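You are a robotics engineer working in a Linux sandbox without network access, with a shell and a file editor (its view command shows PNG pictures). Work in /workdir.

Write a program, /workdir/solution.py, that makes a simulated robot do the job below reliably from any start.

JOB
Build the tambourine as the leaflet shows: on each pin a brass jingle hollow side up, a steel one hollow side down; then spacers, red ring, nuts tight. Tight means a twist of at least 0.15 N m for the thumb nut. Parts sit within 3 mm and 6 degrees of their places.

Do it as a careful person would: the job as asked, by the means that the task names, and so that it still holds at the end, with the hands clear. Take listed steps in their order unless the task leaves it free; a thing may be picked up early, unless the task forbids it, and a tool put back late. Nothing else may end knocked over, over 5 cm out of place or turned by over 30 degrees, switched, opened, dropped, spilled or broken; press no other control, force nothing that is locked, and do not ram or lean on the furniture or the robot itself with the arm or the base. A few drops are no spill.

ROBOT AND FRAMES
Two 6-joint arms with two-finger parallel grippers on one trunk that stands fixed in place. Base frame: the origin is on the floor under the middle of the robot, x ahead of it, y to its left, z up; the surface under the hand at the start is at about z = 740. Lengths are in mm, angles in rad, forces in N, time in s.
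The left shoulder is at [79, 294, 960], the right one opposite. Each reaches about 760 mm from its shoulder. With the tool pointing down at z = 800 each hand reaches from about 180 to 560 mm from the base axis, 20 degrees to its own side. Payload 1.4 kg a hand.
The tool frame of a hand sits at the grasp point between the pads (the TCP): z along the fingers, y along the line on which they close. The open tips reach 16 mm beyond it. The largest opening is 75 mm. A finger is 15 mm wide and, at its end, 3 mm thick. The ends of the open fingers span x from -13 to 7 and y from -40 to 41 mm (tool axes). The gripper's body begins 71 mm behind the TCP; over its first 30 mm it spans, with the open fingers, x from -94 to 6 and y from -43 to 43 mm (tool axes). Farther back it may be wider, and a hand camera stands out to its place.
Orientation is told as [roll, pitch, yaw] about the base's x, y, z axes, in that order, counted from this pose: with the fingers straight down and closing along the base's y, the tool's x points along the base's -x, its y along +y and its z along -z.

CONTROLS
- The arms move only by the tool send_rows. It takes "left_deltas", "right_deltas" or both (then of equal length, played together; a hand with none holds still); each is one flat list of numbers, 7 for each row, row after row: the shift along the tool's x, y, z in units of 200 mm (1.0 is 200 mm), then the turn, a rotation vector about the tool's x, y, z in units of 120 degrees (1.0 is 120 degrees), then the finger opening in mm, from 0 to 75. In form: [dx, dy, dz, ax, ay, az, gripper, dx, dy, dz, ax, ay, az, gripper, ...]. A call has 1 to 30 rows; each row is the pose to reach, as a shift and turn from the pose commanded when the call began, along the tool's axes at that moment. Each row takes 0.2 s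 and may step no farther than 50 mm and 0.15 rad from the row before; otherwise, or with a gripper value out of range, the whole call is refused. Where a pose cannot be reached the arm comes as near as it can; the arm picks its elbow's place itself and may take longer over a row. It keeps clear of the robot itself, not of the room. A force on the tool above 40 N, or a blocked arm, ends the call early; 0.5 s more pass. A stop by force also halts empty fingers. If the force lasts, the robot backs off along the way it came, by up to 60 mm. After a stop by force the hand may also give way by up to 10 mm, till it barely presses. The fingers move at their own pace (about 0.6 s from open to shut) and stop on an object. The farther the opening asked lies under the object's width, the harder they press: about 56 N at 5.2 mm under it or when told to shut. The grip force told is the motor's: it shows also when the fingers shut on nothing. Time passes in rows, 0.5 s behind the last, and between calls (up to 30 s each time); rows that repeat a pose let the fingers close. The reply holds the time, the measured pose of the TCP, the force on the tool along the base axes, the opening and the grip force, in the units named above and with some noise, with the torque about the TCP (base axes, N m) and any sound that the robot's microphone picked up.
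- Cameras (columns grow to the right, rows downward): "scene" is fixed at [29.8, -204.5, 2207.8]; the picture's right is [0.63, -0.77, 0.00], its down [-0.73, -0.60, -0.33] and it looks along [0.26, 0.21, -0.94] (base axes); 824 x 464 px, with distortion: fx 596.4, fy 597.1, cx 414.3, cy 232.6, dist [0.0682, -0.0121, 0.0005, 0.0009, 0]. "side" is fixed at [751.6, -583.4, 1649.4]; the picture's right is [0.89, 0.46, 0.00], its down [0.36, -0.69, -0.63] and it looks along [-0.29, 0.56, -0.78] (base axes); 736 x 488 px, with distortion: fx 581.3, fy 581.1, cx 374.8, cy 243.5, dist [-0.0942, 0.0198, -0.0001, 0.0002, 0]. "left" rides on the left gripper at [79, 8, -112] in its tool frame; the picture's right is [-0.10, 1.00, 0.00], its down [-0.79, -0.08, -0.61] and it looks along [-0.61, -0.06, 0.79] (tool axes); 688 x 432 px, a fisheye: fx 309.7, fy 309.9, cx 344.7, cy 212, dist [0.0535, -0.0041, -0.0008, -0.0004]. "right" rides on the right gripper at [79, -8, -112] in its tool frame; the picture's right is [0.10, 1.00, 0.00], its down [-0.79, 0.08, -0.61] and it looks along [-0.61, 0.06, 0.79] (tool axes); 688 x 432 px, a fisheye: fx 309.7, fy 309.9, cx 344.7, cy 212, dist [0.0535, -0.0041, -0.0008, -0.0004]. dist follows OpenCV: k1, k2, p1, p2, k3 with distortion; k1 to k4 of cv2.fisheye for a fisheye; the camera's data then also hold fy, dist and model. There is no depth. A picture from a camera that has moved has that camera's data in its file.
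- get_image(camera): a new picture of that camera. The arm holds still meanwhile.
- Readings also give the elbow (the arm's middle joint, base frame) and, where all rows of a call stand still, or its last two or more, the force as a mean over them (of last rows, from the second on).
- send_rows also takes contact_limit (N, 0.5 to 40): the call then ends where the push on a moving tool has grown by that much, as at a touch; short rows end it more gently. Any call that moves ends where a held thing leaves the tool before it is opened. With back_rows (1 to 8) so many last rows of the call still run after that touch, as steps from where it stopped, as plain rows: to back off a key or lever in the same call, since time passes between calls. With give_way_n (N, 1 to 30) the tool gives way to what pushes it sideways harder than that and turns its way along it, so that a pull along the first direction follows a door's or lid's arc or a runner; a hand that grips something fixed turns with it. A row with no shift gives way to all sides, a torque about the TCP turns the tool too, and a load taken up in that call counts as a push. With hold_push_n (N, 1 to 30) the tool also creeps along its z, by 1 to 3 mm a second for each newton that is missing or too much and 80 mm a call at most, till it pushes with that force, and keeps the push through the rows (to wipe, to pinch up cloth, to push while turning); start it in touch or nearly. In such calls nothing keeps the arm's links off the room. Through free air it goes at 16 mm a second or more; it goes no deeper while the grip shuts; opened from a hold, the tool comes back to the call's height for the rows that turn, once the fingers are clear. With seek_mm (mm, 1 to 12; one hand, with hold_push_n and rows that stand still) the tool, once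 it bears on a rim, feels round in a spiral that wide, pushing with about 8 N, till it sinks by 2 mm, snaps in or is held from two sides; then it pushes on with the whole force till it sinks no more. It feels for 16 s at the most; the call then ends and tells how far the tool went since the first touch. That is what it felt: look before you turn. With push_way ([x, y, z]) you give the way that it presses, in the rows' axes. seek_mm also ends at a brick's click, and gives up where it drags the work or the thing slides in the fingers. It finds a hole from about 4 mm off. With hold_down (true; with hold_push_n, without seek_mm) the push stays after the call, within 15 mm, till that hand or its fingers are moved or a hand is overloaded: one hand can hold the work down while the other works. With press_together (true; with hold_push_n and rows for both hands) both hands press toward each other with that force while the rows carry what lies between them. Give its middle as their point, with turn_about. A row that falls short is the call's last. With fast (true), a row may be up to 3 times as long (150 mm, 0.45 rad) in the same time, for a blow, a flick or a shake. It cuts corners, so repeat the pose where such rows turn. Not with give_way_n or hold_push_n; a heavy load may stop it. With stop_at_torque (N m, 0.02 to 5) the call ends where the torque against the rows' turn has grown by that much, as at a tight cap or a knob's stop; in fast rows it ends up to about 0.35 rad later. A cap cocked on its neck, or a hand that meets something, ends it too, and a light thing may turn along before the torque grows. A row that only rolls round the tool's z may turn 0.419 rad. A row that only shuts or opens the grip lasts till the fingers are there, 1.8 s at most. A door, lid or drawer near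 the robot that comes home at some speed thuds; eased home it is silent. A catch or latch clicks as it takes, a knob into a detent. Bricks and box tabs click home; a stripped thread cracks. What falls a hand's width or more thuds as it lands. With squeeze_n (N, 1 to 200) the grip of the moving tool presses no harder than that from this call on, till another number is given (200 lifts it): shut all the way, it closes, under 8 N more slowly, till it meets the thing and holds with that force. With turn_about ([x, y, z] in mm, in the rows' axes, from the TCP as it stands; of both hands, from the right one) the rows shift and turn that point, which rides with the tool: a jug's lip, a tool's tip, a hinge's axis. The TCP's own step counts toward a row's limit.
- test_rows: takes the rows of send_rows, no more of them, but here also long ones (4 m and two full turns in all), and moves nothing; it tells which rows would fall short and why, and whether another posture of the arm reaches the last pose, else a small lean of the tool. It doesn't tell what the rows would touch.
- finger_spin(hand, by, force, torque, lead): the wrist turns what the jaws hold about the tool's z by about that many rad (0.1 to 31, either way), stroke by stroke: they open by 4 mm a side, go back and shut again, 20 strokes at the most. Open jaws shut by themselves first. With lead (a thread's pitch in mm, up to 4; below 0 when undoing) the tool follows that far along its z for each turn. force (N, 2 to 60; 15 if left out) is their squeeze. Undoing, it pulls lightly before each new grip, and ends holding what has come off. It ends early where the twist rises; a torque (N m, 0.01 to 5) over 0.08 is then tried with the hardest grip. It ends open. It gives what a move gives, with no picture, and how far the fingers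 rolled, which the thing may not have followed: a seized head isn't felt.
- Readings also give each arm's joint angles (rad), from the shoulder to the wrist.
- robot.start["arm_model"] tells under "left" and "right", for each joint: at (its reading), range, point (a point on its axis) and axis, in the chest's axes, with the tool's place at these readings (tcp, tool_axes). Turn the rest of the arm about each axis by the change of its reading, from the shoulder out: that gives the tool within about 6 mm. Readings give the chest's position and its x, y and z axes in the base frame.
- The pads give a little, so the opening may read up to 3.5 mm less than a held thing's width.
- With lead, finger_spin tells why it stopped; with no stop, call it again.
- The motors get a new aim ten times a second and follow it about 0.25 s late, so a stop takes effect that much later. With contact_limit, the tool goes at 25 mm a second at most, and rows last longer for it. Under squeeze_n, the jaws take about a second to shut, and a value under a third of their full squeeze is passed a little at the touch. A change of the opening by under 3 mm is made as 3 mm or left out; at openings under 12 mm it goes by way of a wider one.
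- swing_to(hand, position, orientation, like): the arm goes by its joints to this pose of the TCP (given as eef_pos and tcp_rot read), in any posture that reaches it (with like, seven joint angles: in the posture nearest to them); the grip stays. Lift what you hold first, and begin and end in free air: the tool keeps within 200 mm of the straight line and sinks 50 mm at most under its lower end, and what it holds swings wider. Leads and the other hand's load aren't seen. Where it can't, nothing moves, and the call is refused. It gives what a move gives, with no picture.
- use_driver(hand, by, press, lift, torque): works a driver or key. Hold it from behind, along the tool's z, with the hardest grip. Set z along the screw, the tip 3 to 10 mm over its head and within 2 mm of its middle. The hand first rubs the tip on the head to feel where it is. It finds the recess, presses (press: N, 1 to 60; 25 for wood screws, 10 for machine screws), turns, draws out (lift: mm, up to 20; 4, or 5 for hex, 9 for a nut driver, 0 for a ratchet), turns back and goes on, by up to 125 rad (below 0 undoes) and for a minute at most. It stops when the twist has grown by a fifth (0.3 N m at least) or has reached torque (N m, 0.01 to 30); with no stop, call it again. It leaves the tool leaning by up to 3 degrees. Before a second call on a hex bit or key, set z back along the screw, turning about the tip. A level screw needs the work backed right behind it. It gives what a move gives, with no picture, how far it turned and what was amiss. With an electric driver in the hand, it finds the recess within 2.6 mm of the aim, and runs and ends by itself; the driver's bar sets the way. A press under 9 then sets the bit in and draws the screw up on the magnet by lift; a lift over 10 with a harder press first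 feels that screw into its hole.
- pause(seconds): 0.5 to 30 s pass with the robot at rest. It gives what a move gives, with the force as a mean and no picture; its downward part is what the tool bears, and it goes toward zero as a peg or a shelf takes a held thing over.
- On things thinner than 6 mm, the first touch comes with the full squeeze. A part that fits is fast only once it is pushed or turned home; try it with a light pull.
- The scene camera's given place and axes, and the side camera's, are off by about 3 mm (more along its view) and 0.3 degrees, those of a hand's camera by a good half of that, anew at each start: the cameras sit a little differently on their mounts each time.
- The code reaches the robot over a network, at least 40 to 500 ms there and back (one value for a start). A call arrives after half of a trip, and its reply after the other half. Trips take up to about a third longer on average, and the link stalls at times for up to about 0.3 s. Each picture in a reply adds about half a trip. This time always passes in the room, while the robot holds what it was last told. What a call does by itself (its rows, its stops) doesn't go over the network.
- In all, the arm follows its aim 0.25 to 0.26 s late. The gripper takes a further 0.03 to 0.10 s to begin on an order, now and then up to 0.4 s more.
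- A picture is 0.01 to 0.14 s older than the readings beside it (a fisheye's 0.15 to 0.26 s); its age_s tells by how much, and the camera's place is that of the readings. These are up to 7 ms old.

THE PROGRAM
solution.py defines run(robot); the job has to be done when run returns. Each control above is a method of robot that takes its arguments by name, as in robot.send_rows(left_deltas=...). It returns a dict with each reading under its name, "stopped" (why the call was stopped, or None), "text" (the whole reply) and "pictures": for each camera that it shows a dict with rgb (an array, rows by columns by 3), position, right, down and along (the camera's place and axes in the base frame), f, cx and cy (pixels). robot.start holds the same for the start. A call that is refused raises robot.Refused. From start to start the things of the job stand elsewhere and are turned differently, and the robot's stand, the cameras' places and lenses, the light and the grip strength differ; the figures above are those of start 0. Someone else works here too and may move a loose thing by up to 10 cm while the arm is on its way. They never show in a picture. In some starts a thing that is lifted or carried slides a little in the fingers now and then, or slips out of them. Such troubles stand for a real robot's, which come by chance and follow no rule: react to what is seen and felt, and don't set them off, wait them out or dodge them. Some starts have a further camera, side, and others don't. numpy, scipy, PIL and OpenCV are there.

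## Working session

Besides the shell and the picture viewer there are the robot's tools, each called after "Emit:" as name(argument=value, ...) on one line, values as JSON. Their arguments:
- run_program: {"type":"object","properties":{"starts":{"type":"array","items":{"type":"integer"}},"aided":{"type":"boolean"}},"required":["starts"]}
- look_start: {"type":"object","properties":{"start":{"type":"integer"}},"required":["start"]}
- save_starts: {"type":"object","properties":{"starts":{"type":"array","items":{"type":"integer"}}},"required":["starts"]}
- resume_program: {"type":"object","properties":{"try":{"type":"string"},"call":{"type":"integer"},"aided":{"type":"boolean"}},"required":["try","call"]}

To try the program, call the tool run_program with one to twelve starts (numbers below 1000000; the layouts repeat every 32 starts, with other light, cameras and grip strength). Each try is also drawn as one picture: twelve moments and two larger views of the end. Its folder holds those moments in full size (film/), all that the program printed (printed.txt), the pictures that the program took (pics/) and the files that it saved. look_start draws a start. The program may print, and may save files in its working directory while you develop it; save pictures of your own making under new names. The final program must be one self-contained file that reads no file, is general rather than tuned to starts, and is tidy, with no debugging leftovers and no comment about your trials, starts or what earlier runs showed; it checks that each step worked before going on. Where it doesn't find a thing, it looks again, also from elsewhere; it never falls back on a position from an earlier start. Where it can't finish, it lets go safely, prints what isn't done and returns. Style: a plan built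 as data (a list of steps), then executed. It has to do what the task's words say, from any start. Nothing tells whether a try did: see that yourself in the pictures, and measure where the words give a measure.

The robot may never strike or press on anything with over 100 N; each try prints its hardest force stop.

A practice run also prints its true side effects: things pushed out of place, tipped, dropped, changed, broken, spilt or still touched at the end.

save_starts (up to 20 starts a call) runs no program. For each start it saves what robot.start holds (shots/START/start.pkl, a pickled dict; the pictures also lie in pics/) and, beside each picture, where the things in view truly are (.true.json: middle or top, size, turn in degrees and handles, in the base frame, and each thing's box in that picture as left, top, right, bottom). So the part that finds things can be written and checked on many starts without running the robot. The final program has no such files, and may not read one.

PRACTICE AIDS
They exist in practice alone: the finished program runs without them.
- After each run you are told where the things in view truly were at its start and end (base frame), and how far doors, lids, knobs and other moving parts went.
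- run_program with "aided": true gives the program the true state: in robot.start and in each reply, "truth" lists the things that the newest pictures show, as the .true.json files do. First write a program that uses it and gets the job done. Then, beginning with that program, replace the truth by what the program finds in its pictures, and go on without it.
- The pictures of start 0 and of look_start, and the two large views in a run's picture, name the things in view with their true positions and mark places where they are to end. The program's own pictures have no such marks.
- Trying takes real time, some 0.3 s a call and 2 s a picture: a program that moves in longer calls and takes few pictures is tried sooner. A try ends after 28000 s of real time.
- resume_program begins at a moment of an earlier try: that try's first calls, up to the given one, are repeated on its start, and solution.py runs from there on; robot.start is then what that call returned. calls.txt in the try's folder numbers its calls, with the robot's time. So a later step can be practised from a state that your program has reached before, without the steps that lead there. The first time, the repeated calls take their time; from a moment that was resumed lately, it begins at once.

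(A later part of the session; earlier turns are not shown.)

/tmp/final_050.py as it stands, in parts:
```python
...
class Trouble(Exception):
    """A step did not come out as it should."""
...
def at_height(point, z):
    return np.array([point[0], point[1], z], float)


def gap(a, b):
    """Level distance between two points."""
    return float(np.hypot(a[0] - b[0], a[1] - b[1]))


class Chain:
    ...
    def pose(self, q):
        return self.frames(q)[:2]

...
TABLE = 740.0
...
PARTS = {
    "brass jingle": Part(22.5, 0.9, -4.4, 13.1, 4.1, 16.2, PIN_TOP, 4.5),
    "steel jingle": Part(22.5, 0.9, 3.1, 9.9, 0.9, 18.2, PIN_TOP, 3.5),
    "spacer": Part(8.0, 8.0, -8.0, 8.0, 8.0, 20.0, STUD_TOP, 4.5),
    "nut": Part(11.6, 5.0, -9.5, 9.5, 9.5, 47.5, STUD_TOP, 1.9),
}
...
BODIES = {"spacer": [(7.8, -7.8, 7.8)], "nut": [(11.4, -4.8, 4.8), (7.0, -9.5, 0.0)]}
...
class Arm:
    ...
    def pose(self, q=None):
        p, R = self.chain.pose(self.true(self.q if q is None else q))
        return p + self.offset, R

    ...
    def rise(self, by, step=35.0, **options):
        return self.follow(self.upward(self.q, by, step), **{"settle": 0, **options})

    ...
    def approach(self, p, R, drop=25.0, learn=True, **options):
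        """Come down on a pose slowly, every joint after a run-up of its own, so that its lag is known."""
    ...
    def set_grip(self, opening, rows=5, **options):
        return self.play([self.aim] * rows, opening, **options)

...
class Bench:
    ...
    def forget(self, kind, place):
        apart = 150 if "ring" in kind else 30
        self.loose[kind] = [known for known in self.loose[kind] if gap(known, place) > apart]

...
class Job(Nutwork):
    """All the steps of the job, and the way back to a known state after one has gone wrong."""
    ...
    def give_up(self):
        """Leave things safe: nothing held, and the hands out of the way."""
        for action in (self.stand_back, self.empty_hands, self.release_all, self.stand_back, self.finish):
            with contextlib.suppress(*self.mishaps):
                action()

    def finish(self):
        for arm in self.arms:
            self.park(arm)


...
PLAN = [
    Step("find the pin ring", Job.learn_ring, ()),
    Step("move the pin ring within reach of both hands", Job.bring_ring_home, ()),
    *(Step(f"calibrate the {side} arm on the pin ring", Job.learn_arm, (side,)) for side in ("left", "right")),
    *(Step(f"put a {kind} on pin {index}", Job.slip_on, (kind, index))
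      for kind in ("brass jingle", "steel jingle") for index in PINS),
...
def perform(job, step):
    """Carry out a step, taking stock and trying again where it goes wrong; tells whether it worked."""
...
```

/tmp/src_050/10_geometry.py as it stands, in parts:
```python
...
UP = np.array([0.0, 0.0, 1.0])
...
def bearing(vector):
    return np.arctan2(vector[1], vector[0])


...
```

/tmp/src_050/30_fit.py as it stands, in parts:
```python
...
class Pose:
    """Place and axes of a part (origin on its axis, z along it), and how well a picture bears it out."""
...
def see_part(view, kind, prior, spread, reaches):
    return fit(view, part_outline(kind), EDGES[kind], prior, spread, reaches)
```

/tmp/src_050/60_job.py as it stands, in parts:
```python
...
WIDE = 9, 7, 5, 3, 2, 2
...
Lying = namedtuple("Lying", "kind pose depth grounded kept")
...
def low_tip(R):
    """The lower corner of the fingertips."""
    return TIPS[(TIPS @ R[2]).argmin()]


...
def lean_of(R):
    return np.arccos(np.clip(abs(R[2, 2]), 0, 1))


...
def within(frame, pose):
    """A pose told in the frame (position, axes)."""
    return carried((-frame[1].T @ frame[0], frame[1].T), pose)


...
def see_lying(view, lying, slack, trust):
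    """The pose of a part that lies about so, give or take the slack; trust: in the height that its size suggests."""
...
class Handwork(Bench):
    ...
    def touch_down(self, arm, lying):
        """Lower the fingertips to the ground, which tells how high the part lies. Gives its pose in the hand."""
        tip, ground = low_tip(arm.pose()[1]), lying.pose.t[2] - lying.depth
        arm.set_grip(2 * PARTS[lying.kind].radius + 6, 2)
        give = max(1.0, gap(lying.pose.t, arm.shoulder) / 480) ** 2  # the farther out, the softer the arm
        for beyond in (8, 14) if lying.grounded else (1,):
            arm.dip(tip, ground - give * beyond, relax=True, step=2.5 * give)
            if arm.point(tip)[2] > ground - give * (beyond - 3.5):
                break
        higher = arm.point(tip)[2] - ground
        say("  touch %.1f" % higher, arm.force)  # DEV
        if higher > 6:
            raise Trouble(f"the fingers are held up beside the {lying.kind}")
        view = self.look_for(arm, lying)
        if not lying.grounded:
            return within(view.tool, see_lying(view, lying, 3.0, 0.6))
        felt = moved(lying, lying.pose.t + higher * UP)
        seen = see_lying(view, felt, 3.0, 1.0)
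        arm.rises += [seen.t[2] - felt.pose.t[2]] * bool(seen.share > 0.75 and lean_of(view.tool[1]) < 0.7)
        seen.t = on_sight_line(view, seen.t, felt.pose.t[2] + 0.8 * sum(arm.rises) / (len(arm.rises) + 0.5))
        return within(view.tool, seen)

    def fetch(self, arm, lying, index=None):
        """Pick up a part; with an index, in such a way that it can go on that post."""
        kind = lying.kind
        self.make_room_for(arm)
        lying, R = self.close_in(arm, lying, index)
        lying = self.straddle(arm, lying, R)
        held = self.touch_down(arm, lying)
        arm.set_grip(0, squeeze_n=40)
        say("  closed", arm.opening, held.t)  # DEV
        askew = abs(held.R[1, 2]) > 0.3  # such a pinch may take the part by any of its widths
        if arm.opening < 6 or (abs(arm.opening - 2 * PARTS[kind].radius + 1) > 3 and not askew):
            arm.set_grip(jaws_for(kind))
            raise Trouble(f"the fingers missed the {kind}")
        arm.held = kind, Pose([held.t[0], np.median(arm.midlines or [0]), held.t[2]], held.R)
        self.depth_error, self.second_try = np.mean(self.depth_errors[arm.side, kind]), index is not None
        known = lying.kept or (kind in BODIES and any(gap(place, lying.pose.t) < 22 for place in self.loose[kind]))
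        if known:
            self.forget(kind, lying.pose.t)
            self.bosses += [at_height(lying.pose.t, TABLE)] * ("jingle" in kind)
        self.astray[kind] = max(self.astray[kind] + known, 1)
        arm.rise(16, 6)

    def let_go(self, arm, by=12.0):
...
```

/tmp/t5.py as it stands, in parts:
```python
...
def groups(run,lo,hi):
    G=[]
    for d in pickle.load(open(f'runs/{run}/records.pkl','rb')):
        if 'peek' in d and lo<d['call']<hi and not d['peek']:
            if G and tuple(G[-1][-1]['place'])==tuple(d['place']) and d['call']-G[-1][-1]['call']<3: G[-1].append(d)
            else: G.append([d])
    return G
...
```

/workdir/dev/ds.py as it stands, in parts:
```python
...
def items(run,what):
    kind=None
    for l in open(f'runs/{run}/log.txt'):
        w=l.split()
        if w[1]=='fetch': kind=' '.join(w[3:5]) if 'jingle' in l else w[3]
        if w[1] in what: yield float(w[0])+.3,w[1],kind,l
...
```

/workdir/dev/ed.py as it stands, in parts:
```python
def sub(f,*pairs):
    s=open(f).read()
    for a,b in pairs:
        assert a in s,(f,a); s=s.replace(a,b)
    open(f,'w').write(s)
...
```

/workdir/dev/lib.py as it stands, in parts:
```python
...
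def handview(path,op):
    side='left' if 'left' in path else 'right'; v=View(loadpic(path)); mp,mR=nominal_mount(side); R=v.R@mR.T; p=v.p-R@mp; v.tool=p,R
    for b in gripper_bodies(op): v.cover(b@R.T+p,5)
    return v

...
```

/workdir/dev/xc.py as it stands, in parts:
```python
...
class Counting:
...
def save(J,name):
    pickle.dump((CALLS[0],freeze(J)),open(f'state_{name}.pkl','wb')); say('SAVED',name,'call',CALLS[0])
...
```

```bash
cd /workdir && cat > /tmp/tc.py <<'E'
import glob,re,numpy as np,collections
R=collections.defaultdict(list)
for f in sorted(glob.glob('runs/04[2-9]*/log.txt')):
    L=open(f).read().split('\n'); kind=None
    for i,l in enumerate(L):
        m=re.match(r'\d+\s+fetch (\w+) (brass|steel|spacer|nut)',l)
        if m: side,kind=m.groups()
        m=re.match(r'(\d+)\s+touch (\S+)',l)
        if m and kind:
            n=re.match(r'\d+\s+lying (\S+) (\d+) \[(.*)\]',L[i+1]); a=None
            for j in range(i-1,i-4,-1):
                a=a or re.match(r'\d+\s+around \[(.*)\]',L[j])
            c=re.match(r'\d+\s+closed (\S+) \[(.*)\]',L[i+2])
            if n and a and c: R[kind].append((f.split('/')[1],int(m[1]),side,float(m[2]),float(n[1]),np.fromstring(n[3],sep=' '),np.fromstring(a[1],sep=' '),float(c[1]),np.fromstring(c[2],sep=' ')))
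for k,v in R.items():
    h=np.array([x[3] for x in v]); s=np.array([x[4] for x in v]); y=np.array([x[8][1] for x in v]); o=np.array([x[7] for x in v])
    print(k,len(v),'touch',np.percentile(h,[0,5,25,50,75,95,100]).round(1),'share',np.percentile(s,[0,1,2,5,25,50]).round(2),'|y|',np.percentile(abs(y),[50,75,90,95,99,100]).round(1),'open',np.percentile(o,[0,1,5,50,95,99,100]).round(1))
    for x in v:
        if 'brass'==k or k=='steel':
            if x[4]<.55 or abs(x[8][1])>3.3: print('   ',x)
E
python /tmp/tc.py
```

```text
brass 220 touch [-6.2 -4.1 -3.3 -2.2 -1.5 -0.4  3.9] share [0.59 0.64 0.67 0.7  0.9  0.97] |y| [0.8 1.2 1.8 2.2 2.5 3. ] open [42.9 43.2 43.4 44.5 45.2 45.4 45.6]
steel 231 touch [-7.3 -6.  -4.6 -3.5 -2.7 -2.  -0.7] share [0.37 0.44 0.48 0.72 0.91 0.94] |y| [0.8 1.3 1.7 2.  2.9 3.1] open [ 0.  41.8 43.2 44.2 45.4 45.5 45.6]
    ('042_start59', 716, 'right', -2.6, 0.42, array([0.7, 0.9, 2.5]), array([0.4, 2.1, 0. ]), 43.7, array([-3.7, -1.3,  9.6]))
    ('042_start59', 808, 'right', -2.4, 0.37, array([0.1, 1.6, 1.5]), array([1.4, 0.1, 0. ]), 43.3, array([0.1, 1.2, 6.6]))
    ('042_start90', 674, 'right', -2.0, 0.51, array([ 4.3,  3.6, -1. ]), array([-0.4, -0.3,  0. ]), 44.4, array([-4. ,  0.3, 12.8]))
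    ('046_start83', 670, 'right', -3.9, 0.48, array([4.4, 0.5, 1.7]), array([0.1, 0.7, 0. ]), 43.8, array([-6.8, -0.6, 11.7]))
    ('046_start83', 716, 'right', -3.7, 0.47, array([2.8, 0.4, 1.8]), array([-1.4,  1. ,  0. ]), 43.2, array([-6.3, -1.6, 11.8]))
    ('046_start92', 601, 'right', -3.5, 0.47, array([3.6, 0.9, 2.1]), array([-1.4,  0.9,  0.1]), 45.2, array([-7.3, -1.5, 13.1]))
    ('046_start92', 855, 'right', -2.4, 0.52, array([1.9, 1.5, 1. ]), array([-1.6, -0.8,  0. ]), 45.2, array([-4.2,  0.5, 11.3]))
    ('046_start92', 947, 'right', -2.4, 0.39, array([ 2.8, -1.2,  0.3]), array([ 1.3, -0.1,  0. ]), 44.9, array([-0.8, -1.9,  9. ]))
spacer 219 touch [-3.6 -2.2 -1.3 -0.6  0.   1.3  5.8] share [0.33 0.62 0.7  0.77 0.9  0.98] |y| [0.7 1.2 1.6 1.9 2.8 4.2] open [13.9 13.9 14.2 14.8 15.2 15.2 15.3]
nut 158 touch [-2.  -1.3 -0.4  0.2  0.8  2.4  3.4] share [0.51 0.54 0.58 0.6  0.88 0.96] |y| [0.7 1.4 1.7 1.9 2.2 2.9] open [ 0.  10.3 20.9 22.3 22.6 22.7 23.2]
```

```bash
cd /workdir && cat > /tmp/f1.py <<'E'
exec(open('/workdir/dev/lib.py').read())
say=lambda *a:None
P='/workdir/runs/050_start117/pics/%d_right.png'
k='steel jingle'
for n,op in((315,75),(317,65),(321,51)):
    v=handview(P%n,op); p,R=v.tool
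    best=None
    for z in (6,12,18,24,36,48):
      for x in (-12,-4,4):
        for y in (-4,0,4):
            s=see_part(v,k,Pose(p+R@[x,y,z]),[.05,.05,.05,5,5,5],WIDE)
            if best is None or s.share>best.share: best=s
    h=within(v.tool,best)
    print(n,'tool',p,'lean',lean_of(R),'heading',bearing(-R[:,0])-bearing(p-[60,-300,0]),'share',best.share,best.count,'in hand',h.t,'axis',best.R[:,2],'tip below rim',(best.t-(p+R@low_tip(R)))[2], 'world',best.t)
    if n==317: keep=best
    if n==321:
        for dz in (-6,-3,0,3):
            s=see_lying(v,Lying(k,Pose(keep.t+dz*UP,keep.R),9.9,True,True),3.0,1.0); print('  touch share',s.share,s.count,within(v.tool,s).t)
E
python /tmp/f1.py
```

```text
315 tool [ 564.98 -208.55  805.95] lean 0.08279100267901025 heading -1.802581085183574 share 0.9916666666666667 119 in hand [-2.68 -7.34 34.39] axis [-0.   -0.07  1.  ] tip below rim -18.242843284527567 world [ 558.17 -208.05  771.36]
317 tool [ 562.34 -212.58  780.76] lean 0.09344135736472471 heading -1.8007538100179166 share 0.9911504424778761 112 in hand [-1.07 -5.32 11.01] axis [-0.01 -0.07  1.  ] tip below rim 5.112789571844928 world [ 557.42 -212.4   769.51]
321 tool [ 554.03 -212.47  767.99] lean 0.08305334495305428 heading -1.8055864395920367 share 0.22727272727272727 20 in hand [-13.95   6.76  10.8 ] axis [-0.01 -0.    1.  ] tip below rim 4.42371901402862 world [ 559.98 -225.86  756.05]
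  touch share 0.17647058823529413 15 [-2.21  7.39  4.03]
  touch share 0.125 10 [ 0.76 -1.34  1.32]
  touch share 0.24358974358974358 19 [-2.19  2.31 -3.89]
  touch share 0.20987654320987653 17 [-1.11  2.61 -5.47]
```

```bash
cd /workdir && sed -n 1,175p src/50_bench.py; cat src/35_fallen.py | sed -n 1,90p
```

```text
# ------------------------------------------------------------------ knowing where everything lies

SURE = {"pin ring": 0.45, "red ring": 0.4, "brass jingle": 0.4, "steel jingle": 0.55, "spacer": 0.55, "nut": 0.62}
ROUGH = [0.06, 0.06, 0.06, 20, 20, 20]
BENT_ELBOW = 0.75  # with the elbow straighter than this, the arm does not come to rest where it is sent


def level(pose):
    """The pose of a ring laid flat on the table."""
    return Pose(at_height(pose.t, TABLE), turn(pose.yaw * UP))


def turned_like(pose, yaw, period):
    """The pose turned about its axis by whole periods to come nearest to this yaw."""
    pose.R = pose.R @ turn((yaw + wrap(pose.yaw - yaw, period) - pose.yaw) * UP)
    return pose


def support(pose, votes):
    """The weight of the votes (yaw, weight) that have a ring's studs or wide holes where this pose has them."""
    return sum(weight for yaw, weight in votes if abs(wrap(yaw - pose.yaw, 3 * POST_STEP)) < POST_STEP / 2)


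def voted(pose, votes):
    return max((Pose(pose.t, pose.R @ turn(k * POST_STEP * UP)) for k in (0, 1, -1)),
               key=lambda trial: support(trial, votes))


def bare_mat(view):
    """Where on a grid over the top the picture shows bare mat from well above, and the grid's points."""
    mat, free, points = plan_view(view, view.colours["mat"], np.array([400, 200]), TABLE + 2, 680, 4.0)
    return (mat * free > 0.4) & (norm(points - view.p, axis=2) < 1.8 * (view.p[2] - TABLE)), points


class Bench:
    """The two arms and what their cameras and the fixed ones know of the work top."""

    def __init__(self, robot):
        self.robot = robot
        self.left, self.right = self.arms = Arm(robot, "left"), Arm(robot, "right")
        self.cameras = [name for name in ("scene", "side") if name in robot.start["pictures"]]
        self.loose = {kind: [] for kind in LOOKS}
        self.mirages = {kind: [] for kind in LOOKS}  # where a thing seemed to lie, but a closer look found none
        self.astray = Counter()  # parts that have been taken from where they were kept, and are not placed yet
        self.lost_at = MIDDLE  # where the hand was when a part last went astray
        self.bosses = []  # those on the board from which the jingle has been taken
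        self.views, self.landmarks = [], {}
        self.ring, self.ring_lost, self.capped = None, False, False
        self.fitted = [[] for _ in range(9)]

    def park(self, arm):
        side = np.sign(arm.shoulder[1])
        place = np.array([210, 420 * side, 960])
        if norm(arm.pose()[0] - place) > 40:
            arm.travel(place, attitude(0.5 * side, 0), settle=0)

    def make_room_for(self, arm):
        self.park(self.left if arm is self.right else self.right)

    def note(self, view, centre=MIDDLE, reach=750.0, kinds=LOOKS):
        """Add the loose things that a picture shows to those known, but for kinds of which one may have fallen."""
        for kind in (kind for kind in kinds if not self.astray[kind]):
            for place, _ in spot(view, kind, centre, reach, SURE[kind]):
                built_in = self.ring and "ring" not in kind and abs(gap(place, self.ring.t) - BOLT_CIRCLE) < 18
                if not built_in:
                    self.forget(kind, place)
                    self.loose[kind].append(place)
        self.views = self.views[-5:] + [view]
        mat, points = bare_mat(view)
        self.left.wall = points[0, mat.sum(0) > 25, 1].max(initial=self.left.wall)

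    def forget(self, kind, place):
        apart = 150 if "ring" in kind else 30
        self.loose[kind] = [known for known in self.loose[kind] if gap(known, place) > apart]

    def overview(self):
        """Look over the whole top with the fixed cameras, the arms out of their way."""
        for arm in self.arms:
            self.park(arm)
        self.loose, self.views = {kind: self.loose[kind] if self.astray[kind] else [] for kind in LOOKS}, []
        for camera in self.cameras[::-1]:
            reply = self.robot.get_image(camera=camera)
            view = View(reply["pictures"][camera])
            for arm in self.arms:
                p, R, joints = arm.skeleton(arm.q)
                hand = p - 90 * R[:, 2]
                for a, b, size in ((*joints[1:3], 45), (*joints[2:4], 45), (joints[3], hand, 70),
                                   (hand, p, 55), (hand, hand - 70 * R[:, 0], 70), (hand, p + R @ arm.mount[0], 35)):
                    corners = size * np.array(list(itertools.product((1, -1), repeat=3)))
                    view.cover(np.vstack([a + corners, b + corners]), 1)
            self.note(view)
        say("overview", {k: np.round(v)[:, :2].tolist() for k, v in self.loose.items() if v})  # DEV

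    def look_down(self, arm, place, height=930.0):
        """A picture of a place from high up, from as near as the hand can come."""
        way = place - arm.shoulder
        self.make_room_for(arm)
        for radius in np.arange(min(norm(way[:2]) + 10, 560), 150, -30):
            for lean in (0, 0.2, 0.4):
                p, R = at_height(arm.shoulder + radius * ray(bearing(way)), height), attitude(bearing(way), lean)
                q = arm.joints_for(p, R, margin=0.08)
                if q is not None and arm.crowding(q, 75, []) < 3:
                    arm.travel(p, R)
                    return arm.look()
        raise Trouble(f"the {arm.side} hand cannot look at {np.round(place)}")

    def sweep(self, arm, enough):
        """Search the arm's side of the top with its own camera till enough is found."""
        side = np.sign(arm.shoulder[1])
        for x, y in ((300, 300), (330, 80), (310, 520), (520, 450), (560, 250), (500, 50)):
            if enough():
                return
            place = np.array([x, y * side, TABLE])
            self.note(self.look_down(arm, place), place, 260.0)

    def doubts(self, kind, place):
        """How often a closer look has found no such thing at a place. What is built in may also show beside it."""
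        beside = kind in BODIES and any(self.fitted) and gap(place, self.ring.t) < RING_OUT + 35
        return beside + sum(gap(place, mirage) < 25 for mirage in self.mirages[kind])

    def find(self, arm, kind):
        """The nearest loose thing of a kind; if none is known it is looked for."""
        def likely():
            return any(not self.doubts(kind, place) for place in self.loose[kind])

        if not likely():
            self.overview()
            self.sweep(arm, likely)
        if not self.loose[kind]:
            raise Trouble(f"no loose {kind} is to be seen")
        return min(self.loose[kind], key=lambda place: (self.doubts(kind, place), gap(place, arm.shoulder)))

    def obstacles(self, around, skip=None, floor=TABLE):
        """Upright cylinders (x, y, radius, top) for what rises above the floor near a place, but not at `skip`."""
        def other(place, apart):
            return skip is None or gap(place, skip) > apart

        def wall(centre, top):
            return [(point, 12, top) for point in centre + BOLT_CIRCLE * ray(np.arange(28) * np.pi / 14)]

        found = [(place, radius, top) for place in self.bosses + self.loose["brass jingle"] + self.loose["steel jingle"]
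                 for radius, top in ((38, BOARD), (18, BOSS), (2, PEG))]
        for kind, part in PARTS.items():
            found += [(place, part.radius, BOARD * ("jingle" in kind) + part.stored + part.half)
                      for place in self.loose[kind]]
        for place in self.loose["red ring"]:
            found += wall(place, RED_HEIGHT) if other(place, 30) else []
        if self.ring and other(self.ring.t, 5):
            found += wall(self.ring.t, RED_TOP if self.capped else BLACK_HEIGHT)
            for index, kinds in enumerate(self.fitted):
                post = self.ring.post(index, 0)
                found.append((post, 5, STUD_TOP if index in STUDS else PIN_TOP))
                found += [(post, PARTS[kind].radius, PARTS[kind].seat + PARTS[kind].half) for kind in kinds]
        return [(*place[:2], radius, TABLE + top) for place, radius, top in found
                if gap(place, around) < 200 and TABLE + top > floor + 1 and other(place, 12)]

    def room(self, ignore=()):
        """Grid points of the top and the width of bare mat round each; the discs in `ignore` count as bare."""
        bare = 0
        for view in self.views:
            mat, points = bare_mat(view)
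            bare = bare | mat
        bare = cv2.medianBlur(bare.astype(np.uint8), 3)
        for x, y, radius, _ in self.obstacles(np.array([350, 150])) + self.obstacles(np.array([350, 400])):
            bare[np.hypot(points[..., 0] - x, points[..., 1] - y) < radius] = 0
        for place, radius in ignore:
            bare[norm(points[..., :2] - place[:2], axis=2) < radius] = 1
        return points, 4 * cv2.distanceTransform(bare, cv2.DIST_L2, 5)

    def ring_model(self):
        """Outline, colour test and marks by which the tambourine shows at this stage."""
        bare = 23.0 if any(self.fitted[index] for index in PINS) else 14.0
        posts = [index for index in (STUDS if self.capped else range(9)) if "nut" not in self.fitted[index]]


# ---------------------------------------------------------------------- telling how a fallen part lies

def tilted(axis):
    """Axes whose z lies along this axis, reached by the shortest turn from upright."""
    across = np.cross(UP, axis) + [1e-9, 0, 0]
    return turn(across / norm(across) * np.arctan2(norm(across), axis[2]))


def on_sight_line(view, point, z):
    """The point at height z that lies behind or before this one in the picture; a level sight line tells little."""
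    sight = (point - view.p) / norm(point - view.p)
    return point + sight * (z - point[2]) * sight[2] / max(sight[2] ** 2, 0.16)


def holeness(view, radius):
    """How much each pixel looks like the middle of a hole with this radius (pixels)."""
    colour, contrast = np.log(cv2.GaussianBlur(view.image, (0, 0), 0.3 * radius) + 20), 0.8
    for step in np.round(1.7 * radius * ray(np.arange(8) * np.pi / 4)[:, :2]).astype(int):
        change = np.roll(colour, step, (0, 1)) - colour
        contrast = np.minimum(contrast, np.maximum(change[..., 0], np.minimum(2 * np.ptp(change, axis=2), 0.2)))
    return (np.sqrt(contrast) * view.free).astype(np.float32)


def small_holes(views, radius, place, reach, count):
    """Holes near a place that all the pictures show, the clearest first; each as a point for every picture."""
    maps = [holeness(view, radius * view.focal[0] / norm(place - view.p)) for view in views]
    grid = np.arange(-reach, reach + 1, 1.5)
    points = place + np.stack(np.meshgrid(grid, grid, np.arange(0, 44, 2.0)), -1).reshape(len(grid), -1, 3)
    score = sum(sample(cv2.GaussianBlur(cv2.dilate(layer, np.ones((5, 5))), (0, 0), 1.5), view.pixels(points))
                for view, layer in zip(views, maps))
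    sight = np.mean([(place - view.p) / norm(place - view.p) for view in views], axis=0)
    patch = np.stack(np.meshgrid(*[np.arange(-2.4, 2.5, 0.3)] * 2, [0]), -1).reshape(1, -1, 3)
    for _ in range(count):
        hole = points[np.unravel_index(score.argmax(), score.shape)]
        score[norm(np.cross(points - hole, sight), axis=2) < 10] = 0
        clear = [sample(layer, view.pixels(hole + patch))[0] for view, layer in zip(views, maps)]
        yield [hole + np.average(patch[0], 0, np.clip(one - 0.85 * one.max(), 1e-9, None)) for one in clear]


def rim_support(view, centres, axes, radius):
    """How well the picture shows edges along circles with these middles and axes."""
    first = np.cross(axes, [0, 1, 0])
    first /= norm(first, axis=1)[:, None]
    angles = np.arange(48)[:, None] * np.pi / 24
    pixels = view.pixels(centres[:, None] + radius * (
        np.cos(angles) * first[:, None] + np.sin(angles) * np.cross(axes, first)[:, None]))
    along = np.roll(pixels, 1, 1) - np.roll(pixels, -1, 1)
    along /= norm(along, axis=2)[..., None]
    right, down = (sample(slope, pixels) for slope in view.slopes)
    across = (norm(right * along[..., 1:] - down * along[..., :1], axis=2)
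              - norm(right * along[..., :1] + down * along[..., 1:], axis=2))
    free = sample(view.free, pixels)
    return (np.tanh(np.maximum(across, 0) / 0.12) * free).sum(1) / np.maximum(free.sum(1), 30)


def jingle_round(views, kind, holes, step):
    """The pose of the jingle that has its hole there: of all tilts and heights, those that its rim bears out."""
    leans = np.stack(np.meshgrid(*[np.arange(-0.7, 0.71, step)] * 2), -1).reshape(-1, 2)
    leans = leans[norm(leans, axis=1) < 0.72]
    axes = np.c_[leans, np.sqrt(1 - (leans ** 2).sum(1))]
    axes, radius, best = np.vstack([axes, -axes]), PARTS[kind].radius, Pose(holes[0])
    for z in np.arange(max(TABLE - 2, holes[0][2] - 10), holes[0][2] + 11, 40 * step):
        centres = [on_sight_line(view, hole, z) - EYES[kind][0] * axes for view, hole in zip(views, holes)]
        support = np.mean([0.7 * rim_support(view, middles, axes, radius)
                           + 0.3 * rim_support(view, middles, axes, radius - 2)
                           for view, middles in zip(views, centres)], axis=0)
        if support.max() > best.share:
            best = Pose(np.mean(centres, axis=0)[support.argmax()], tilted(axes[support.argmax()]), support.max())
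    return best


def in_all(views, kind, pose, spread, reaches):
    """A part's pose fitted to each of several pictures, and averaged."""
    fits = [see_part(view, kind, pose, spread, reaches) for view in views]
    shares = np.array([one.share for one in fits]) + 1e-3
    axis = np.average([one.R[:, 2] for one in fits], 0, shares ** 2)
    return Pose(np.average([one.t for one in fits], 0, shares ** 2), tilted(axis), shares.mean())


def fallen_jingle(views, kind, place, others):
    """The pose of a jingle that lies anyhow near a place and is none of the others, or None."""
    options = []
    for holes in small_holes(views, EYES[kind][1], place, 70, 10):
        brass = any(coverage(view, "brass", Pose(hole), 5, 14) > 0.3 for view, hole in zip(views, holes))
        if brass == (kind == "brass jingle"):
            pose = jingle_round(views, kind, holes, 0.1)
            known = any(gap(pose.t, other) < 12 for other in others)
            options.append((pose.share - gap(pose.t, place) / 400 - 0.4 * known, len(options), holes))
```

```bash
cd /workdir && cat > /tmp/ml.py <<'E'
import glob,re,numpy as np,collections
for f in sorted(glob.glob('runs/049*/log.txt')):
    L=open(f).read().split('\n'); kind=None; Y=collections.defaultdict(list); C=collections.defaultdict(list)
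    for i,l in enumerate(L):
        m=re.match(r'\d+\s+fetch (\w+) (brass|steel|spacer|nut)',l)
        if m: side,kind=m.groups()
        m=re.match(r'\d+\s+held (\S+) \d+ \[(.*?)\]',l)
        if m and kind=='brass' and float(m[1])>.8: Y[side].append(np.fromstring(m[2],sep=' ')[1])
        m=re.match(r'\d+\s+closed (\S+) \[(.*?)\]',l)
        if m and kind in('brass','steel'): C[side].append(np.fromstring(m[2],sep=' ')[1])
    print(f.split('/')[1],{s:round(float(np.median(y)),1) for s,y in Y.items()},{s:np.round(c,1).tolist() for s,c in C.items()})
E
python /tmp/ml.py
```

```text
049_start100 {'right': -0.1} {'right': [0.2, -0.4, -0.4, -1.2, -0.6, -1.1, -1.4, -1.0, -0.7, -0.7, -1.9, -1.2]}
049_start105 {'right': 0.1} {'right': [-1.2, -0.2, 0.4, -1.9, -1.5, -0.0, -0.7, -1.7, -2.2, -1.6, 0.4, 0.2]}
049_start106 {'left': 0.0, 'right': 0.6} {'left': [-0.6, -0.3], 'right': [2.2, -0.6, -1.2, 0.6, -0.9, -0.3, -1.4, -0.5, 1.0, 1.4]}
049_start107 {'right': 0.4} {'right': [-1.6, -1.1, 0.2, -0.7, -1.0, -0.3, -1.4, 1.7, 2.7, -1.2, -0.4, -1.2]}
049_start111 {'right': -0.2} {'right': [-0.6, 1.1, -0.2, -1.6, -0.9, 0.5, -0.7, -1.1, -1.3, -1.5, -0.7, -0.4]}
049_start125 {'left': -0.2, 'right': -0.6} {'left': [-0.5, -0.8, -0.7, 0.5, -0.9, -1.8], 'right': [1.6, -0.2, 1.6, -2.1, -0.8, 0.1]}
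049_start135 {'right': -0.6} {'right': [-2.2, -0.7, -1.7, 0.3, -2.2, -0.3, -2.0, 1.4, 0.3, -1.4, -0.6, 0.2]}
049_start186 {'left': -0.1, 'right': 1.5} {'left': [-2.3, 0.1], 'right': [-0.0, -0.8, 0.1, 2.1, -0.9, 0.3, 0.7, -1.5, -0.9, -0.5, 1.2]}
049_start96 {'left': 0.0, 'right': 0.4} {'left': [-0.3], 'right': [1.9, 1.0, 0.2, -0.2, -0.3, -0.2, -0.0, -1.5, 0.3, -1.1, 0.1]}
049_start97 {'right': 0.5} {'right': [-1.4, -0.0, -0.0, -1.6, -1.3, -0.7, -1.0, -1.3, -1.4, -1.0, -1.3, 0.9]}
049_start98 {'left': -0.4, 'right': 0.2} {'left': [2.3, -0.5], 'right': [2.2, 0.1, -0.0, -0.5, 0.2, -1.4, -0.1, 1.3, -0.2, 1.3]}
049_start99 {'right': 0.4} {'right': [-1.6, -1.1, -0.3, -1.3, -1.2, -0.8, -1.1, 3.1, -1.3, -0.1, -0.6, 0.3]}
```

```bash
cd /workdir && cat dev/ed.py && python - <<'E'
exec(open('dev/ed.py').read())
sub('src/60_job.py',
('''        tip, ground = low_tip(arm.pose()[1]), lying.pose.t[2] - lying.depth
        arm.set_grip(2 * PARTS[lying.kind].radius + 6, 2)
''','''        tip, ground = low_tip(arm.pose()[1]), lying.pose.t[2] - lying.depth
        aside = abs(within(arm.pose(), lying.pose).t[1] - np.median(arm.midlines or [0]))
        say("  aside %.1f" % aside)  # DEV
        arm.set_grip(2 * (PARTS[lying.kind].radius + np.clip(aside + 2, 3, 8)), 2)  # a finger on the rim would tip it
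'''),
('''        seen = see_lying(view, felt, 3.0, 1.0)
''','''        seen = see_lying(view, felt, 3.0, 1.0)
        if seen.share < 0.3 and "jingle" in lying.kind:  # closing now might take hold of the board instead
            self.note_astray(lying)
            raise Trouble(f"the {lying.kind} no longer lies flat between the fingers")
'''),
('''        known = lying.kept or (kind in BODIES and any(gap(place, lying.pose.t) < 22 for place in self.loose[kind]))
        if known:
            self.forget(kind, lying.pose.t)
            self.bosses += [at_height(lying.pose.t, TABLE)] * ("jingle" in kind)
        self.astray[kind] = max(self.astray[kind] + known, 1)
        arm.rise(16, 6)
''','''        self.note_astray(lying)
        arm.rise(16, 6)

    def note_astray(self, lying):
        """Note that a part has left the place where it lay."""
        kind, origin = lying.kind, lying.pose.t
        known = lying.kept or (kind in BODIES and any(gap(place, origin) < 22 for place in self.loose[kind]))
        if known:
            self.forget(kind, origin)
            self.bosses += [at_height(origin, TABLE)] * ("jingle" in kind)
        self.astray[kind] = max(self.astray[kind] + known, 1)
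'''))
E
cat > dev/y9.py <<'E'
def run(robot):
    robot=Counting(robot); J=Job(robot); CAP[0]=1100
    rng=np.random.default_rng(int(abs(robot.start['left_eef_pos'][0])*10))
    touch=Job.touch_down; mode=[None]
    def offset(self,arm,lying):
        m,mode[0]=mode[0],None
        if m and lying.kept:
            p,R=arm.pose(); y=rng.choice([-1,1])*5.5; now=within((p,R),lying.pose).t[1]
            arm.approach(p+(now-y)*R[:,1]+1.5*UP,R,drop=15); say('FORCED',m,within(arm.pose(),lying.pose).t)
            if m=='blind':
                keep=arm.midlines; arm.midlines=[within(arm.pose(),lying.pose).t[1]]
                try: return touch(self,arm,lying)
                finally: arm.midlines=keep
        return touch(self,arm,lying)
    Job.touch_down=offset
    for n in [0,1,2,3,10,11,12,13,14,15]:
        save(J,n); mode[0]={10:'open',11:'blind',12:'open',13:'blind',14:'blind',15:'open'}.get(n)
        if not perform(J,PLAN[n]):
            J.give_up(); say('GAVE UP',n); return
    J.finish(); say('DONE')
E
cp /tmp/final_050.py dev/final_050.py; ./build.sh dev/xc.py dev/y9.py
```

```text
def sub(f,*pairs):
    s=open(f).read()
    for a,b in pairs:
        assert a in s,(f,a); s=s.replace(a,b)
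    open(f,'w').write(s)
def cut(f,a,b,new=''):
    s=open(f).read(); i=s.index(a); j=s.index(b,i) if b else len(s); open(f,'w').write(s[:i]+new+s[j:])
```

Emit:
run_program(starts=[117,100,97,99,105,135])

```text
start 117: the program ran to its end; ended at 504 s after 235 calls; force stops 0; side effects: none; picture: runs/051_start117/film.png
truly, at the start (base frame, mm): pin ring middle [591.0, -17.0, 763.0], turned -92.0 degrees; top ring middle [695.0, 356.0, 745.0], turned -5.0 degrees; brass jingle middle [405.0, -253.0, 761.0], turned -76.0 degrees; steel jingle middle [556.0, -215.0, 761.0], turned -76.0 degrees; brass jingle middle [423.0, -329.0, 761.0], turned -76.0 degrees; steel jingle middle [575.0, -291.0, 761.0], turned -76.0 degrees; brass jingle middle [442.0, -404.0, 761.0], turned -76.0 degrees; steel jingle middle [594.0, -367.0, 761.0], turned -76.0 degrees; brass jingle middle [480.0, -234.0, 761.0], turned -76.0 degrees; steel jingle middle [632.0, -197.0, 761.0], turned -76.0 degrees; brass jingle middle [499.0, -310.0, 761.0], turned -76.0 degrees; steel jingle middle [651.0, -272.0, 761.0], turned -76.0 degrees; brass jingle middle [518.0, -386.0, 761.0], turned -76.0 degrees; steel jingle middle [669.0, -348.0, 761.0], turned -76.0 degrees; spacer middle [604.0, 112.0, 748.0], turned 116.0 degrees; spacer middle [415.0, 111.0, 748.0], turned 69.0 degrees
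truly, at the end (base frame, mm): pin ring middle [332.0, 42.0, 763.0], turned -85.0 degrees; top ring middle [695.0, 356.0, 745.0], turned -5.0 degrees; brass jingle middle [405.0, -249.0, 761.0], turned -76.0 degrees; steel jingle middle [393.0, 103.0, 755.0], turned 178.0 degrees; brass jingle middle [424.0, -325.0, 761.0], turned -75.0 degrees; steel jingle middle [339.0, 129.0, 755.0], turned -107.0 degrees; brass jingle middle [444.0, -400.0, 761.0], turned -76.0 degrees; steel jingle middle [246.0, 63.0, 755.0], turned 93.0 degrees; brass jingle middle [480.0, -230.0, 761.0], turned -76.0 degrees; steel jingle middle [251.0, 4.0, 755.0], turned 13.0 degrees; brass jingle middle [500.0, -306.0, 761.0], turned -76.0 degrees; steel jingle middle [354.0, -43.0, 755.0], turned 21.0 degrees; brass jingle middle [519.0, -381.0, 761.0], turned -76.0 degrees; steel jingle middle [403.0, -8.0, 755.0], turned 24.0 degrees; spacer middle [604.0, 112.0, 748.0], turned 116.0 degrees; spacer middle [434.0, 170.0, 748.0], turned 79.0 degrees

start 100: the program ran to its end; ended at 529 s after 199 calls; force stops 0; side effects: none; picture: runs/051_start100/film.png
truly, at the start (base frame, mm): pin ring middle [522.0, 24.0, 763.0], turned -92.0 degrees; top ring middle [572.0, 277.0, 745.0], turned -81.0 degrees; brass jingle middle [342.0, -173.0, 761.0], turned -92.0 degrees; steel jingle middle [498.0, -178.0, 761.0], turned -92.0 degrees; brass jingle middle [340.0, -251.0, 761.0], turned -92.0 degrees; steel jingle middle [496.0, -256.0, 761.0], turned -92.0 degrees; brass jingle middle [337.0, -329.0, 761.0], turned -92.0 degrees; steel jingle middle [493.0, -334.0, 761.0], turned -92.0 degrees; brass jingle middle [420.0, -175.0, 761.0], turned -92.0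 degrees; steel jingle middle [576.0, -180.0, 761.0], turned -92.0 degrees; brass jingle middle [418.0, -253.0, 761.0], turned -92.0 degrees; steel jingle middle [574.0, -258.0, 761.0], turned -92.0 degrees; brass jingle middle [415.0, -331.0, 761.0], turned -92.0 degrees; steel jingle middle [571.0, -336.0, 761.0], turned -92.0 degrees; spacer middle [364.0, 61.0, 748.0], turned -10.0 degrees; spacer middle [348.0, -51.0, 748.0], turned 53.0 degrees
truly, at the end (base frame, mm): pin ring middle [331.0, 106.0, 763.0], turned -76.0 degrees; top ring middle [572.0, 277.0, 745.0], turned -81.0 degrees; brass jingle middle [340.0, -170.0, 761.0], turned -91.0 degrees; steel jingle middle [243.0, 114.0, 755.0], turned -49.0 degrees; brass jingle middle [339.0, -248.0, 761.0], turned -91.0 degrees; steel jingle middle [324.0, 193.0, 755.0], turned -5.0 degrees; brass jingle middle [339.0, -326.0, 761.0], turned -91.0 degrees; steel jingle middle [382.0, 177.0, 755.0], turned -76.0 degrees; brass jingle middle [418.0, -172.0, 761.0], turned -91.0 degrees; steel jingle middle [410.0, 67.0, 755.0], turned 1.0 degrees; brass jingle middle [417.0, -250.0, 761.0], turned -91.0 degrees; steel jingle middle [367.0, 26.0, 755.0], turned 58.0 degrees; brass jingle middle [416.0, -327.0, 761.0], turned -91.0 degrees; steel jingle middle [558.0, -321.0, 761.0], turned -114.0 degrees; spacer middle [302.0, -55.0, 748.0], turned -65.0 degrees; spacer middle [348.0, -51.0, 748.0], turned 53.0 degrees
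put a steel jingle on pin 5: the steel jingle no longer lies flat between the fingers

start 97: the program ran to its end; ended at 552 s after 268 calls; force stops 0; side effects: none; picture: runs/051_start97/film.png
truly, at the start (base frame, mm): pin ring middle [561.0, -21.0, 763.0], turned -10.0 degrees; top ring middle [519.0, 276.0, 745.0], turned 81.0 degrees; brass jingle middle [423.0, -196.0, 761.0], turned -93.0 degrees; steel jingle middle [579.0, -205.0, 761.0], turned -93.0 degrees; brass jingle middle [418.0, -274.0, 761.0], turned -93.0 degrees; steel jingle middle [574.0, -283.0, 761.0], turned -93.0 degrees; brass jingle middle [414.0, -352.0, 761.0], turned -93.0 degrees; steel jingle middle [569.0, -361.0, 761.0], turned -93.0 degrees; brass jingle middle [501.0, -201.0, 761.0], turned -93.0 degrees; steel jingle middle [656.0, -210.0, 761.0], turned -93.0 degrees; brass jingle middle [496.0, -278.0, 761.0], turned -93.0 degrees; steel jingle middle [652.0, -288.0, 761.0], turned -93.0 degrees; brass jingle middle [491.0, -356.0, 761.0], turned -93.0 degrees; steel jingle middle [647.0, -365.0, 761.0], turned -93.0 degrees; spacer middle [284.0, -81.0, 748.0], turned 76.0 degrees; spacer middle [417.0, 76.0, 748.0], turned 139.0 degrees
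truly, at the end (base frame, mm): pin ring middle [340.0, 53.0, 763.0], turned 41.0 degrees; top ring middle [519.0, 276.0, 745.0], turned 81.0 degrees; brass jingle middle [424.0, -196.0, 761.0], turned -93.0 degrees; steel jingle middle [253.0, 65.0, 755.0], turned 14.0 degrees; brass jingle middle [420.0, -274.0, 761.0], turned -93.0 degrees; steel jingle middle [565.0, -299.0, 760.0], turned -90.0 degrees; brass jingle middle [415.0, -351.0, 761.0], turned -93.0 degrees; steel jingle middle [338.0, 141.0, 755.0], turned -88.0 degrees; brass jingle middle [502.0, -201.0, 761.0], turned -94.0 degrees; steel jingle middle [417.0, 11.0, 755.0], turned 7.0 degrees; brass jingle middle [497.0, -278.0, 761.0], turned -93.0 degrees; steel jingle middle [264.0, 7.0, 755.0], turned 17.0 degrees; brass jingle middle [493.0, -356.0, 761.0], turned -94.0 degrees; steel jingle middle [371.0, -30.0, 755.0], turned 25.0 degrees; spacer middle [284.0, -81.0, 748.0], turned 76.0 degrees; spacer middle [300.0, 213.0, 748.0], turned 151.0 degrees
put a steel jingle on pin 1: the steel jingle no longer lies flat between the fingers

start 99: the program ran to its end; ended at 585 s after 273 calls; force stops 0; side effects: none; picture: runs/051_start99/film.png
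truly, at the start (base frame, mm): pin ring middle [638.0, 25.0, 763.0], turned -167.0 degrees; top ring middle [557.0, 334.0, 745.0], turned -94.0 degrees; brass jingle middle [397.0, -148.0, 761.0], turned -92.0 degrees; steel jingle middle [553.0, -153.0, 761.0], turned -92.0 degrees; brass jingle middle [394.0, -226.0, 761.0], turned -92.0 degrees; steel jingle middle [550.0, -231.0, 761.0], turned -92.0 degrees; brass jingle middle [392.0, -304.0, 761.0], turned -92.0 degrees; steel jingle middle [548.0, -309.0, 761.0], turned -92.0 degrees; brass jingle middle [475.0, -151.0, 761.0], turned -92.0 degrees; steel jingle middle [631.0, -155.0, 761.0], turned -92.0 degrees; brass jingle middle [472.0, -229.0, 761.0], turned -92.0 degrees; steel jingle middle [628.0, -233.0, 761.0], turned -92.0 degrees; brass jingle middle [470.0, -307.0, 761.0], turned -92.0 degrees; steel jingle middle [626.0, -311.0, 761.0], turned -92.0 degrees; spacer middle [480.0, 162.0, 748.0], turned -149.0 degrees; spacer middle [483.0, -57.0, 748.0], turned -69.0 degrees
truly, at the end (base frame, mm): pin ring middle [335.0, 42.0, 763.0], turned 159.0 degrees; top ring middle [557.0, 334.0, 745.0], turned -94.0 degrees; brass jingle middle [397.0, -149.0, 761.0], turned -93.0 degrees; steel jingle middle [248.0, 58.0, 755.0], turned 99.0 degrees; brass jingle middle [393.0, -227.0, 761.0], turned -93.0 degrees; steel jingle middle [335.0, 130.0, 755.0], turned 135.0 degrees; brass jingle middle [390.0, -305.0, 761.0], turned -93.0 degrees; steel jingle middle [391.0, 109.0, 755.0], turned -49.0 degrees; brass jingle middle [475.0, -153.0, 761.0], turned -93.0 degrees; steel jingle middle [410.0, -3.0, 755.0], turned 0.0 degrees; brass jingle middle [471.0, -231.0, 761.0], turned -93.0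 degrees; steel jingle middle [364.0, -41.0, 755.0], turned 11.0 degrees; brass jingle middle [468.0, -309.0, 761.0], turned -93.0 degrees; steel jingle middle [258.0, -1.0, 755.0], turned 60.0 degrees; spacer middle [480.0, 162.0, 748.0], turned -149.0 degrees; spacer middle [483.0, -57.0, 748.0], turned -69.0 degrees
put a steel jingle on pin 1: the fingers missed the steel jingle
put a steel jingle on pin 2: the fingers missed the steel jingle
put a steel jingle on pin 5: the right hand stopped: stopped in row 4 (right hand): the held thing left the tool; the commanded pose is now the measured one

start 105: the program ran to its end; ended at 571 s after 246 calls; force stops 0; side effects: none; picture: runs/051_start105/film.png
truly, at the start (base frame, mm): pin ring middle [501.0, 57.0, 763.0], turned 70.0 degrees; top ring middle [530.0, 453.0, 745.0], turned 58.0 degrees; brass jingle middle [357.0, -144.0, 761.0], turned -92.0 degrees; steel jingle middle [513.0, -149.0, 761.0], turned -92.0 degrees; brass jingle middle [354.0, -222.0, 761.0], turned -92.0 degrees; steel jingle middle [510.0, -227.0, 761.0], turned -92.0 degrees; brass jingle middle [352.0, -300.0, 761.0], turned -92.0 degrees; steel jingle middle [508.0, -305.0, 761.0], turned -92.0 degrees; brass jingle middle [435.0, -147.0, 761.0], turned -92.0 degrees; steel jingle middle [591.0, -152.0, 761.0], turned -92.0 degrees; brass jingle middle [432.0, -225.0, 761.0], turned -92.0 degrees; steel jingle middle [588.0, -230.0, 761.0], turned -92.0 degrees; brass jingle middle [430.0, -302.0, 761.0], turned -92.0 degrees; steel jingle middle [586.0, -308.0, 761.0], turned -92.0 degrees; spacer middle [603.0, 275.0, 748.0], turned -51.0 degrees; spacer middle [332.0, 138.0, 748.0], turned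 15.0 degrees
truly, at the end (base frame, mm): pin ring middle [343.0, 46.0, 763.0], turned 44.0 degrees; top ring middle [530.0, 453.0, 745.0], turned 58.0 degrees; brass jingle middle [354.0, -145.0, 761.0], turned -92.0 degrees; steel jingle middle [255.0, 53.0, 755.0], turned -133.0 degrees; brass jingle middle [352.0, -223.0, 761.0], turned -92.0 degrees; steel jingle middle [336.0, 133.0, 755.0], turned -147.0 degrees; brass jingle middle [349.0, -301.0, 761.0], turned -92.0 degrees; steel jingle middle [394.0, 117.0, 755.0], turned 60.0 degrees; brass jingle middle [432.0, -147.0, 761.0], turned -92.0 degrees; steel jingle middle [423.0, 7.0, 755.0], turned -6.0 degrees; brass jingle middle [430.0, -225.0, 761.0], turned -92.0 degrees; steel jingle middle [590.0, -246.0, 761.0], turned -112.0 degrees; brass jingle middle [427.0, -303.0, 761.0], turned -92.0 degrees; steel jingle middle [270.0, -5.0, 755.0], turned 65.0 degrees; spacer middle [603.0, 275.0, 748.0], turned -51.0 degrees; spacer middle [321.0, 203.0, 748.0], turned 25.0 degrees
put a steel jingle on pin 1: the fingers missed the steel jingle
put a steel jingle on pin 5: the fingers missed the steel jingle
put a steel jingle on pin 7: the steel jingle no longer lies flat between the fingers

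start 135: the program ran to its end; ended at 452 s after 202 calls; force stops 0; side effects: none; picture: runs/051_start135/film.png
truly, at the start (base frame, mm): pin ring middle [514.0, 117.0, 763.0], turned 152.0 degrees; top ring middle [669.0, 435.0, 745.0], turned 101.0 degrees; brass jingle middle [400.0, -180.0, 761.0], turned -82.0 degrees; steel jingle middle [555.0, -159.0, 761.0], turned -82.0 degrees; brass jingle middle [411.0, -257.0, 761.0], turned -82.0 degrees; steel jingle middle [565.0, -236.0, 761.0], turned -82.0 degrees; brass jingle middle [421.0, -334.0, 761.0], turned -82.0 degrees; steel jingle middle [576.0, -313.0, 761.0], turned -82.0 degrees; brass jingle middle [477.0, -169.0, 761.0], turned -82.0 degrees; steel jingle middle [632.0, -148.0, 761.0], turned -82.0 degrees; brass jingle middle [488.0, -247.0, 761.0], turned -82.0 degrees; steel jingle middle [643.0, -226.0, 761.0], turned -82.0 degrees; brass jingle middle [498.0, -324.0, 761.0], turned -82.0 degrees; steel jingle middle [653.0, -303.0, 761.0], turned -82.0 degrees; spacer middle [612.0, -49.0, 748.0], turned 174.0 degrees; spacer middle [438.0, 450.0, 748.0], turned 155.0 degrees
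truly, at the end (base frame, mm): pin ring middle [341.0, 35.0, 763.0], turned 160.0 degrees; top ring middle [669.0, 435.0, 745.0], turned 101.0 degrees; brass jingle middle [401.0, -180.0, 761.0], turned -82.0 degrees; steel jingle middle [341.0, 122.0, 755.0], turned -31.0 degrees; brass jingle middle [411.0, -258.0, 761.0], turned -82.0 degrees; steel jingle middle [397.0, 101.0, 755.0], turned -12.0 degrees; brass jingle middle [423.0, -335.0, 761.0], turned -82.0 degrees; steel jingle middle [254.0, 50.0, 755.0], turned -83.0 degrees; brass jingle middle [477.0, -169.0, 761.0], turned -82.0 degrees; steel jingle middle [370.0, -48.0, 755.0], turned 28.0 degrees; brass jingle middle [489.0, -246.0, 761.0], turned -82.0 degrees; steel jingle middle [264.0, -9.0, 755.0], turned 15.0 degrees; brass jingle middle [500.0, -324.0, 761.0], turned -82.0 degrees; steel jingle middle [416.0, -10.0, 755.0], turned 19.0 degrees; spacer middle [612.0, -49.0, 748.0], turned 174.0 degrees; spacer middle [438.0, 450.0, 748.0], turned 155.0 degrees
```

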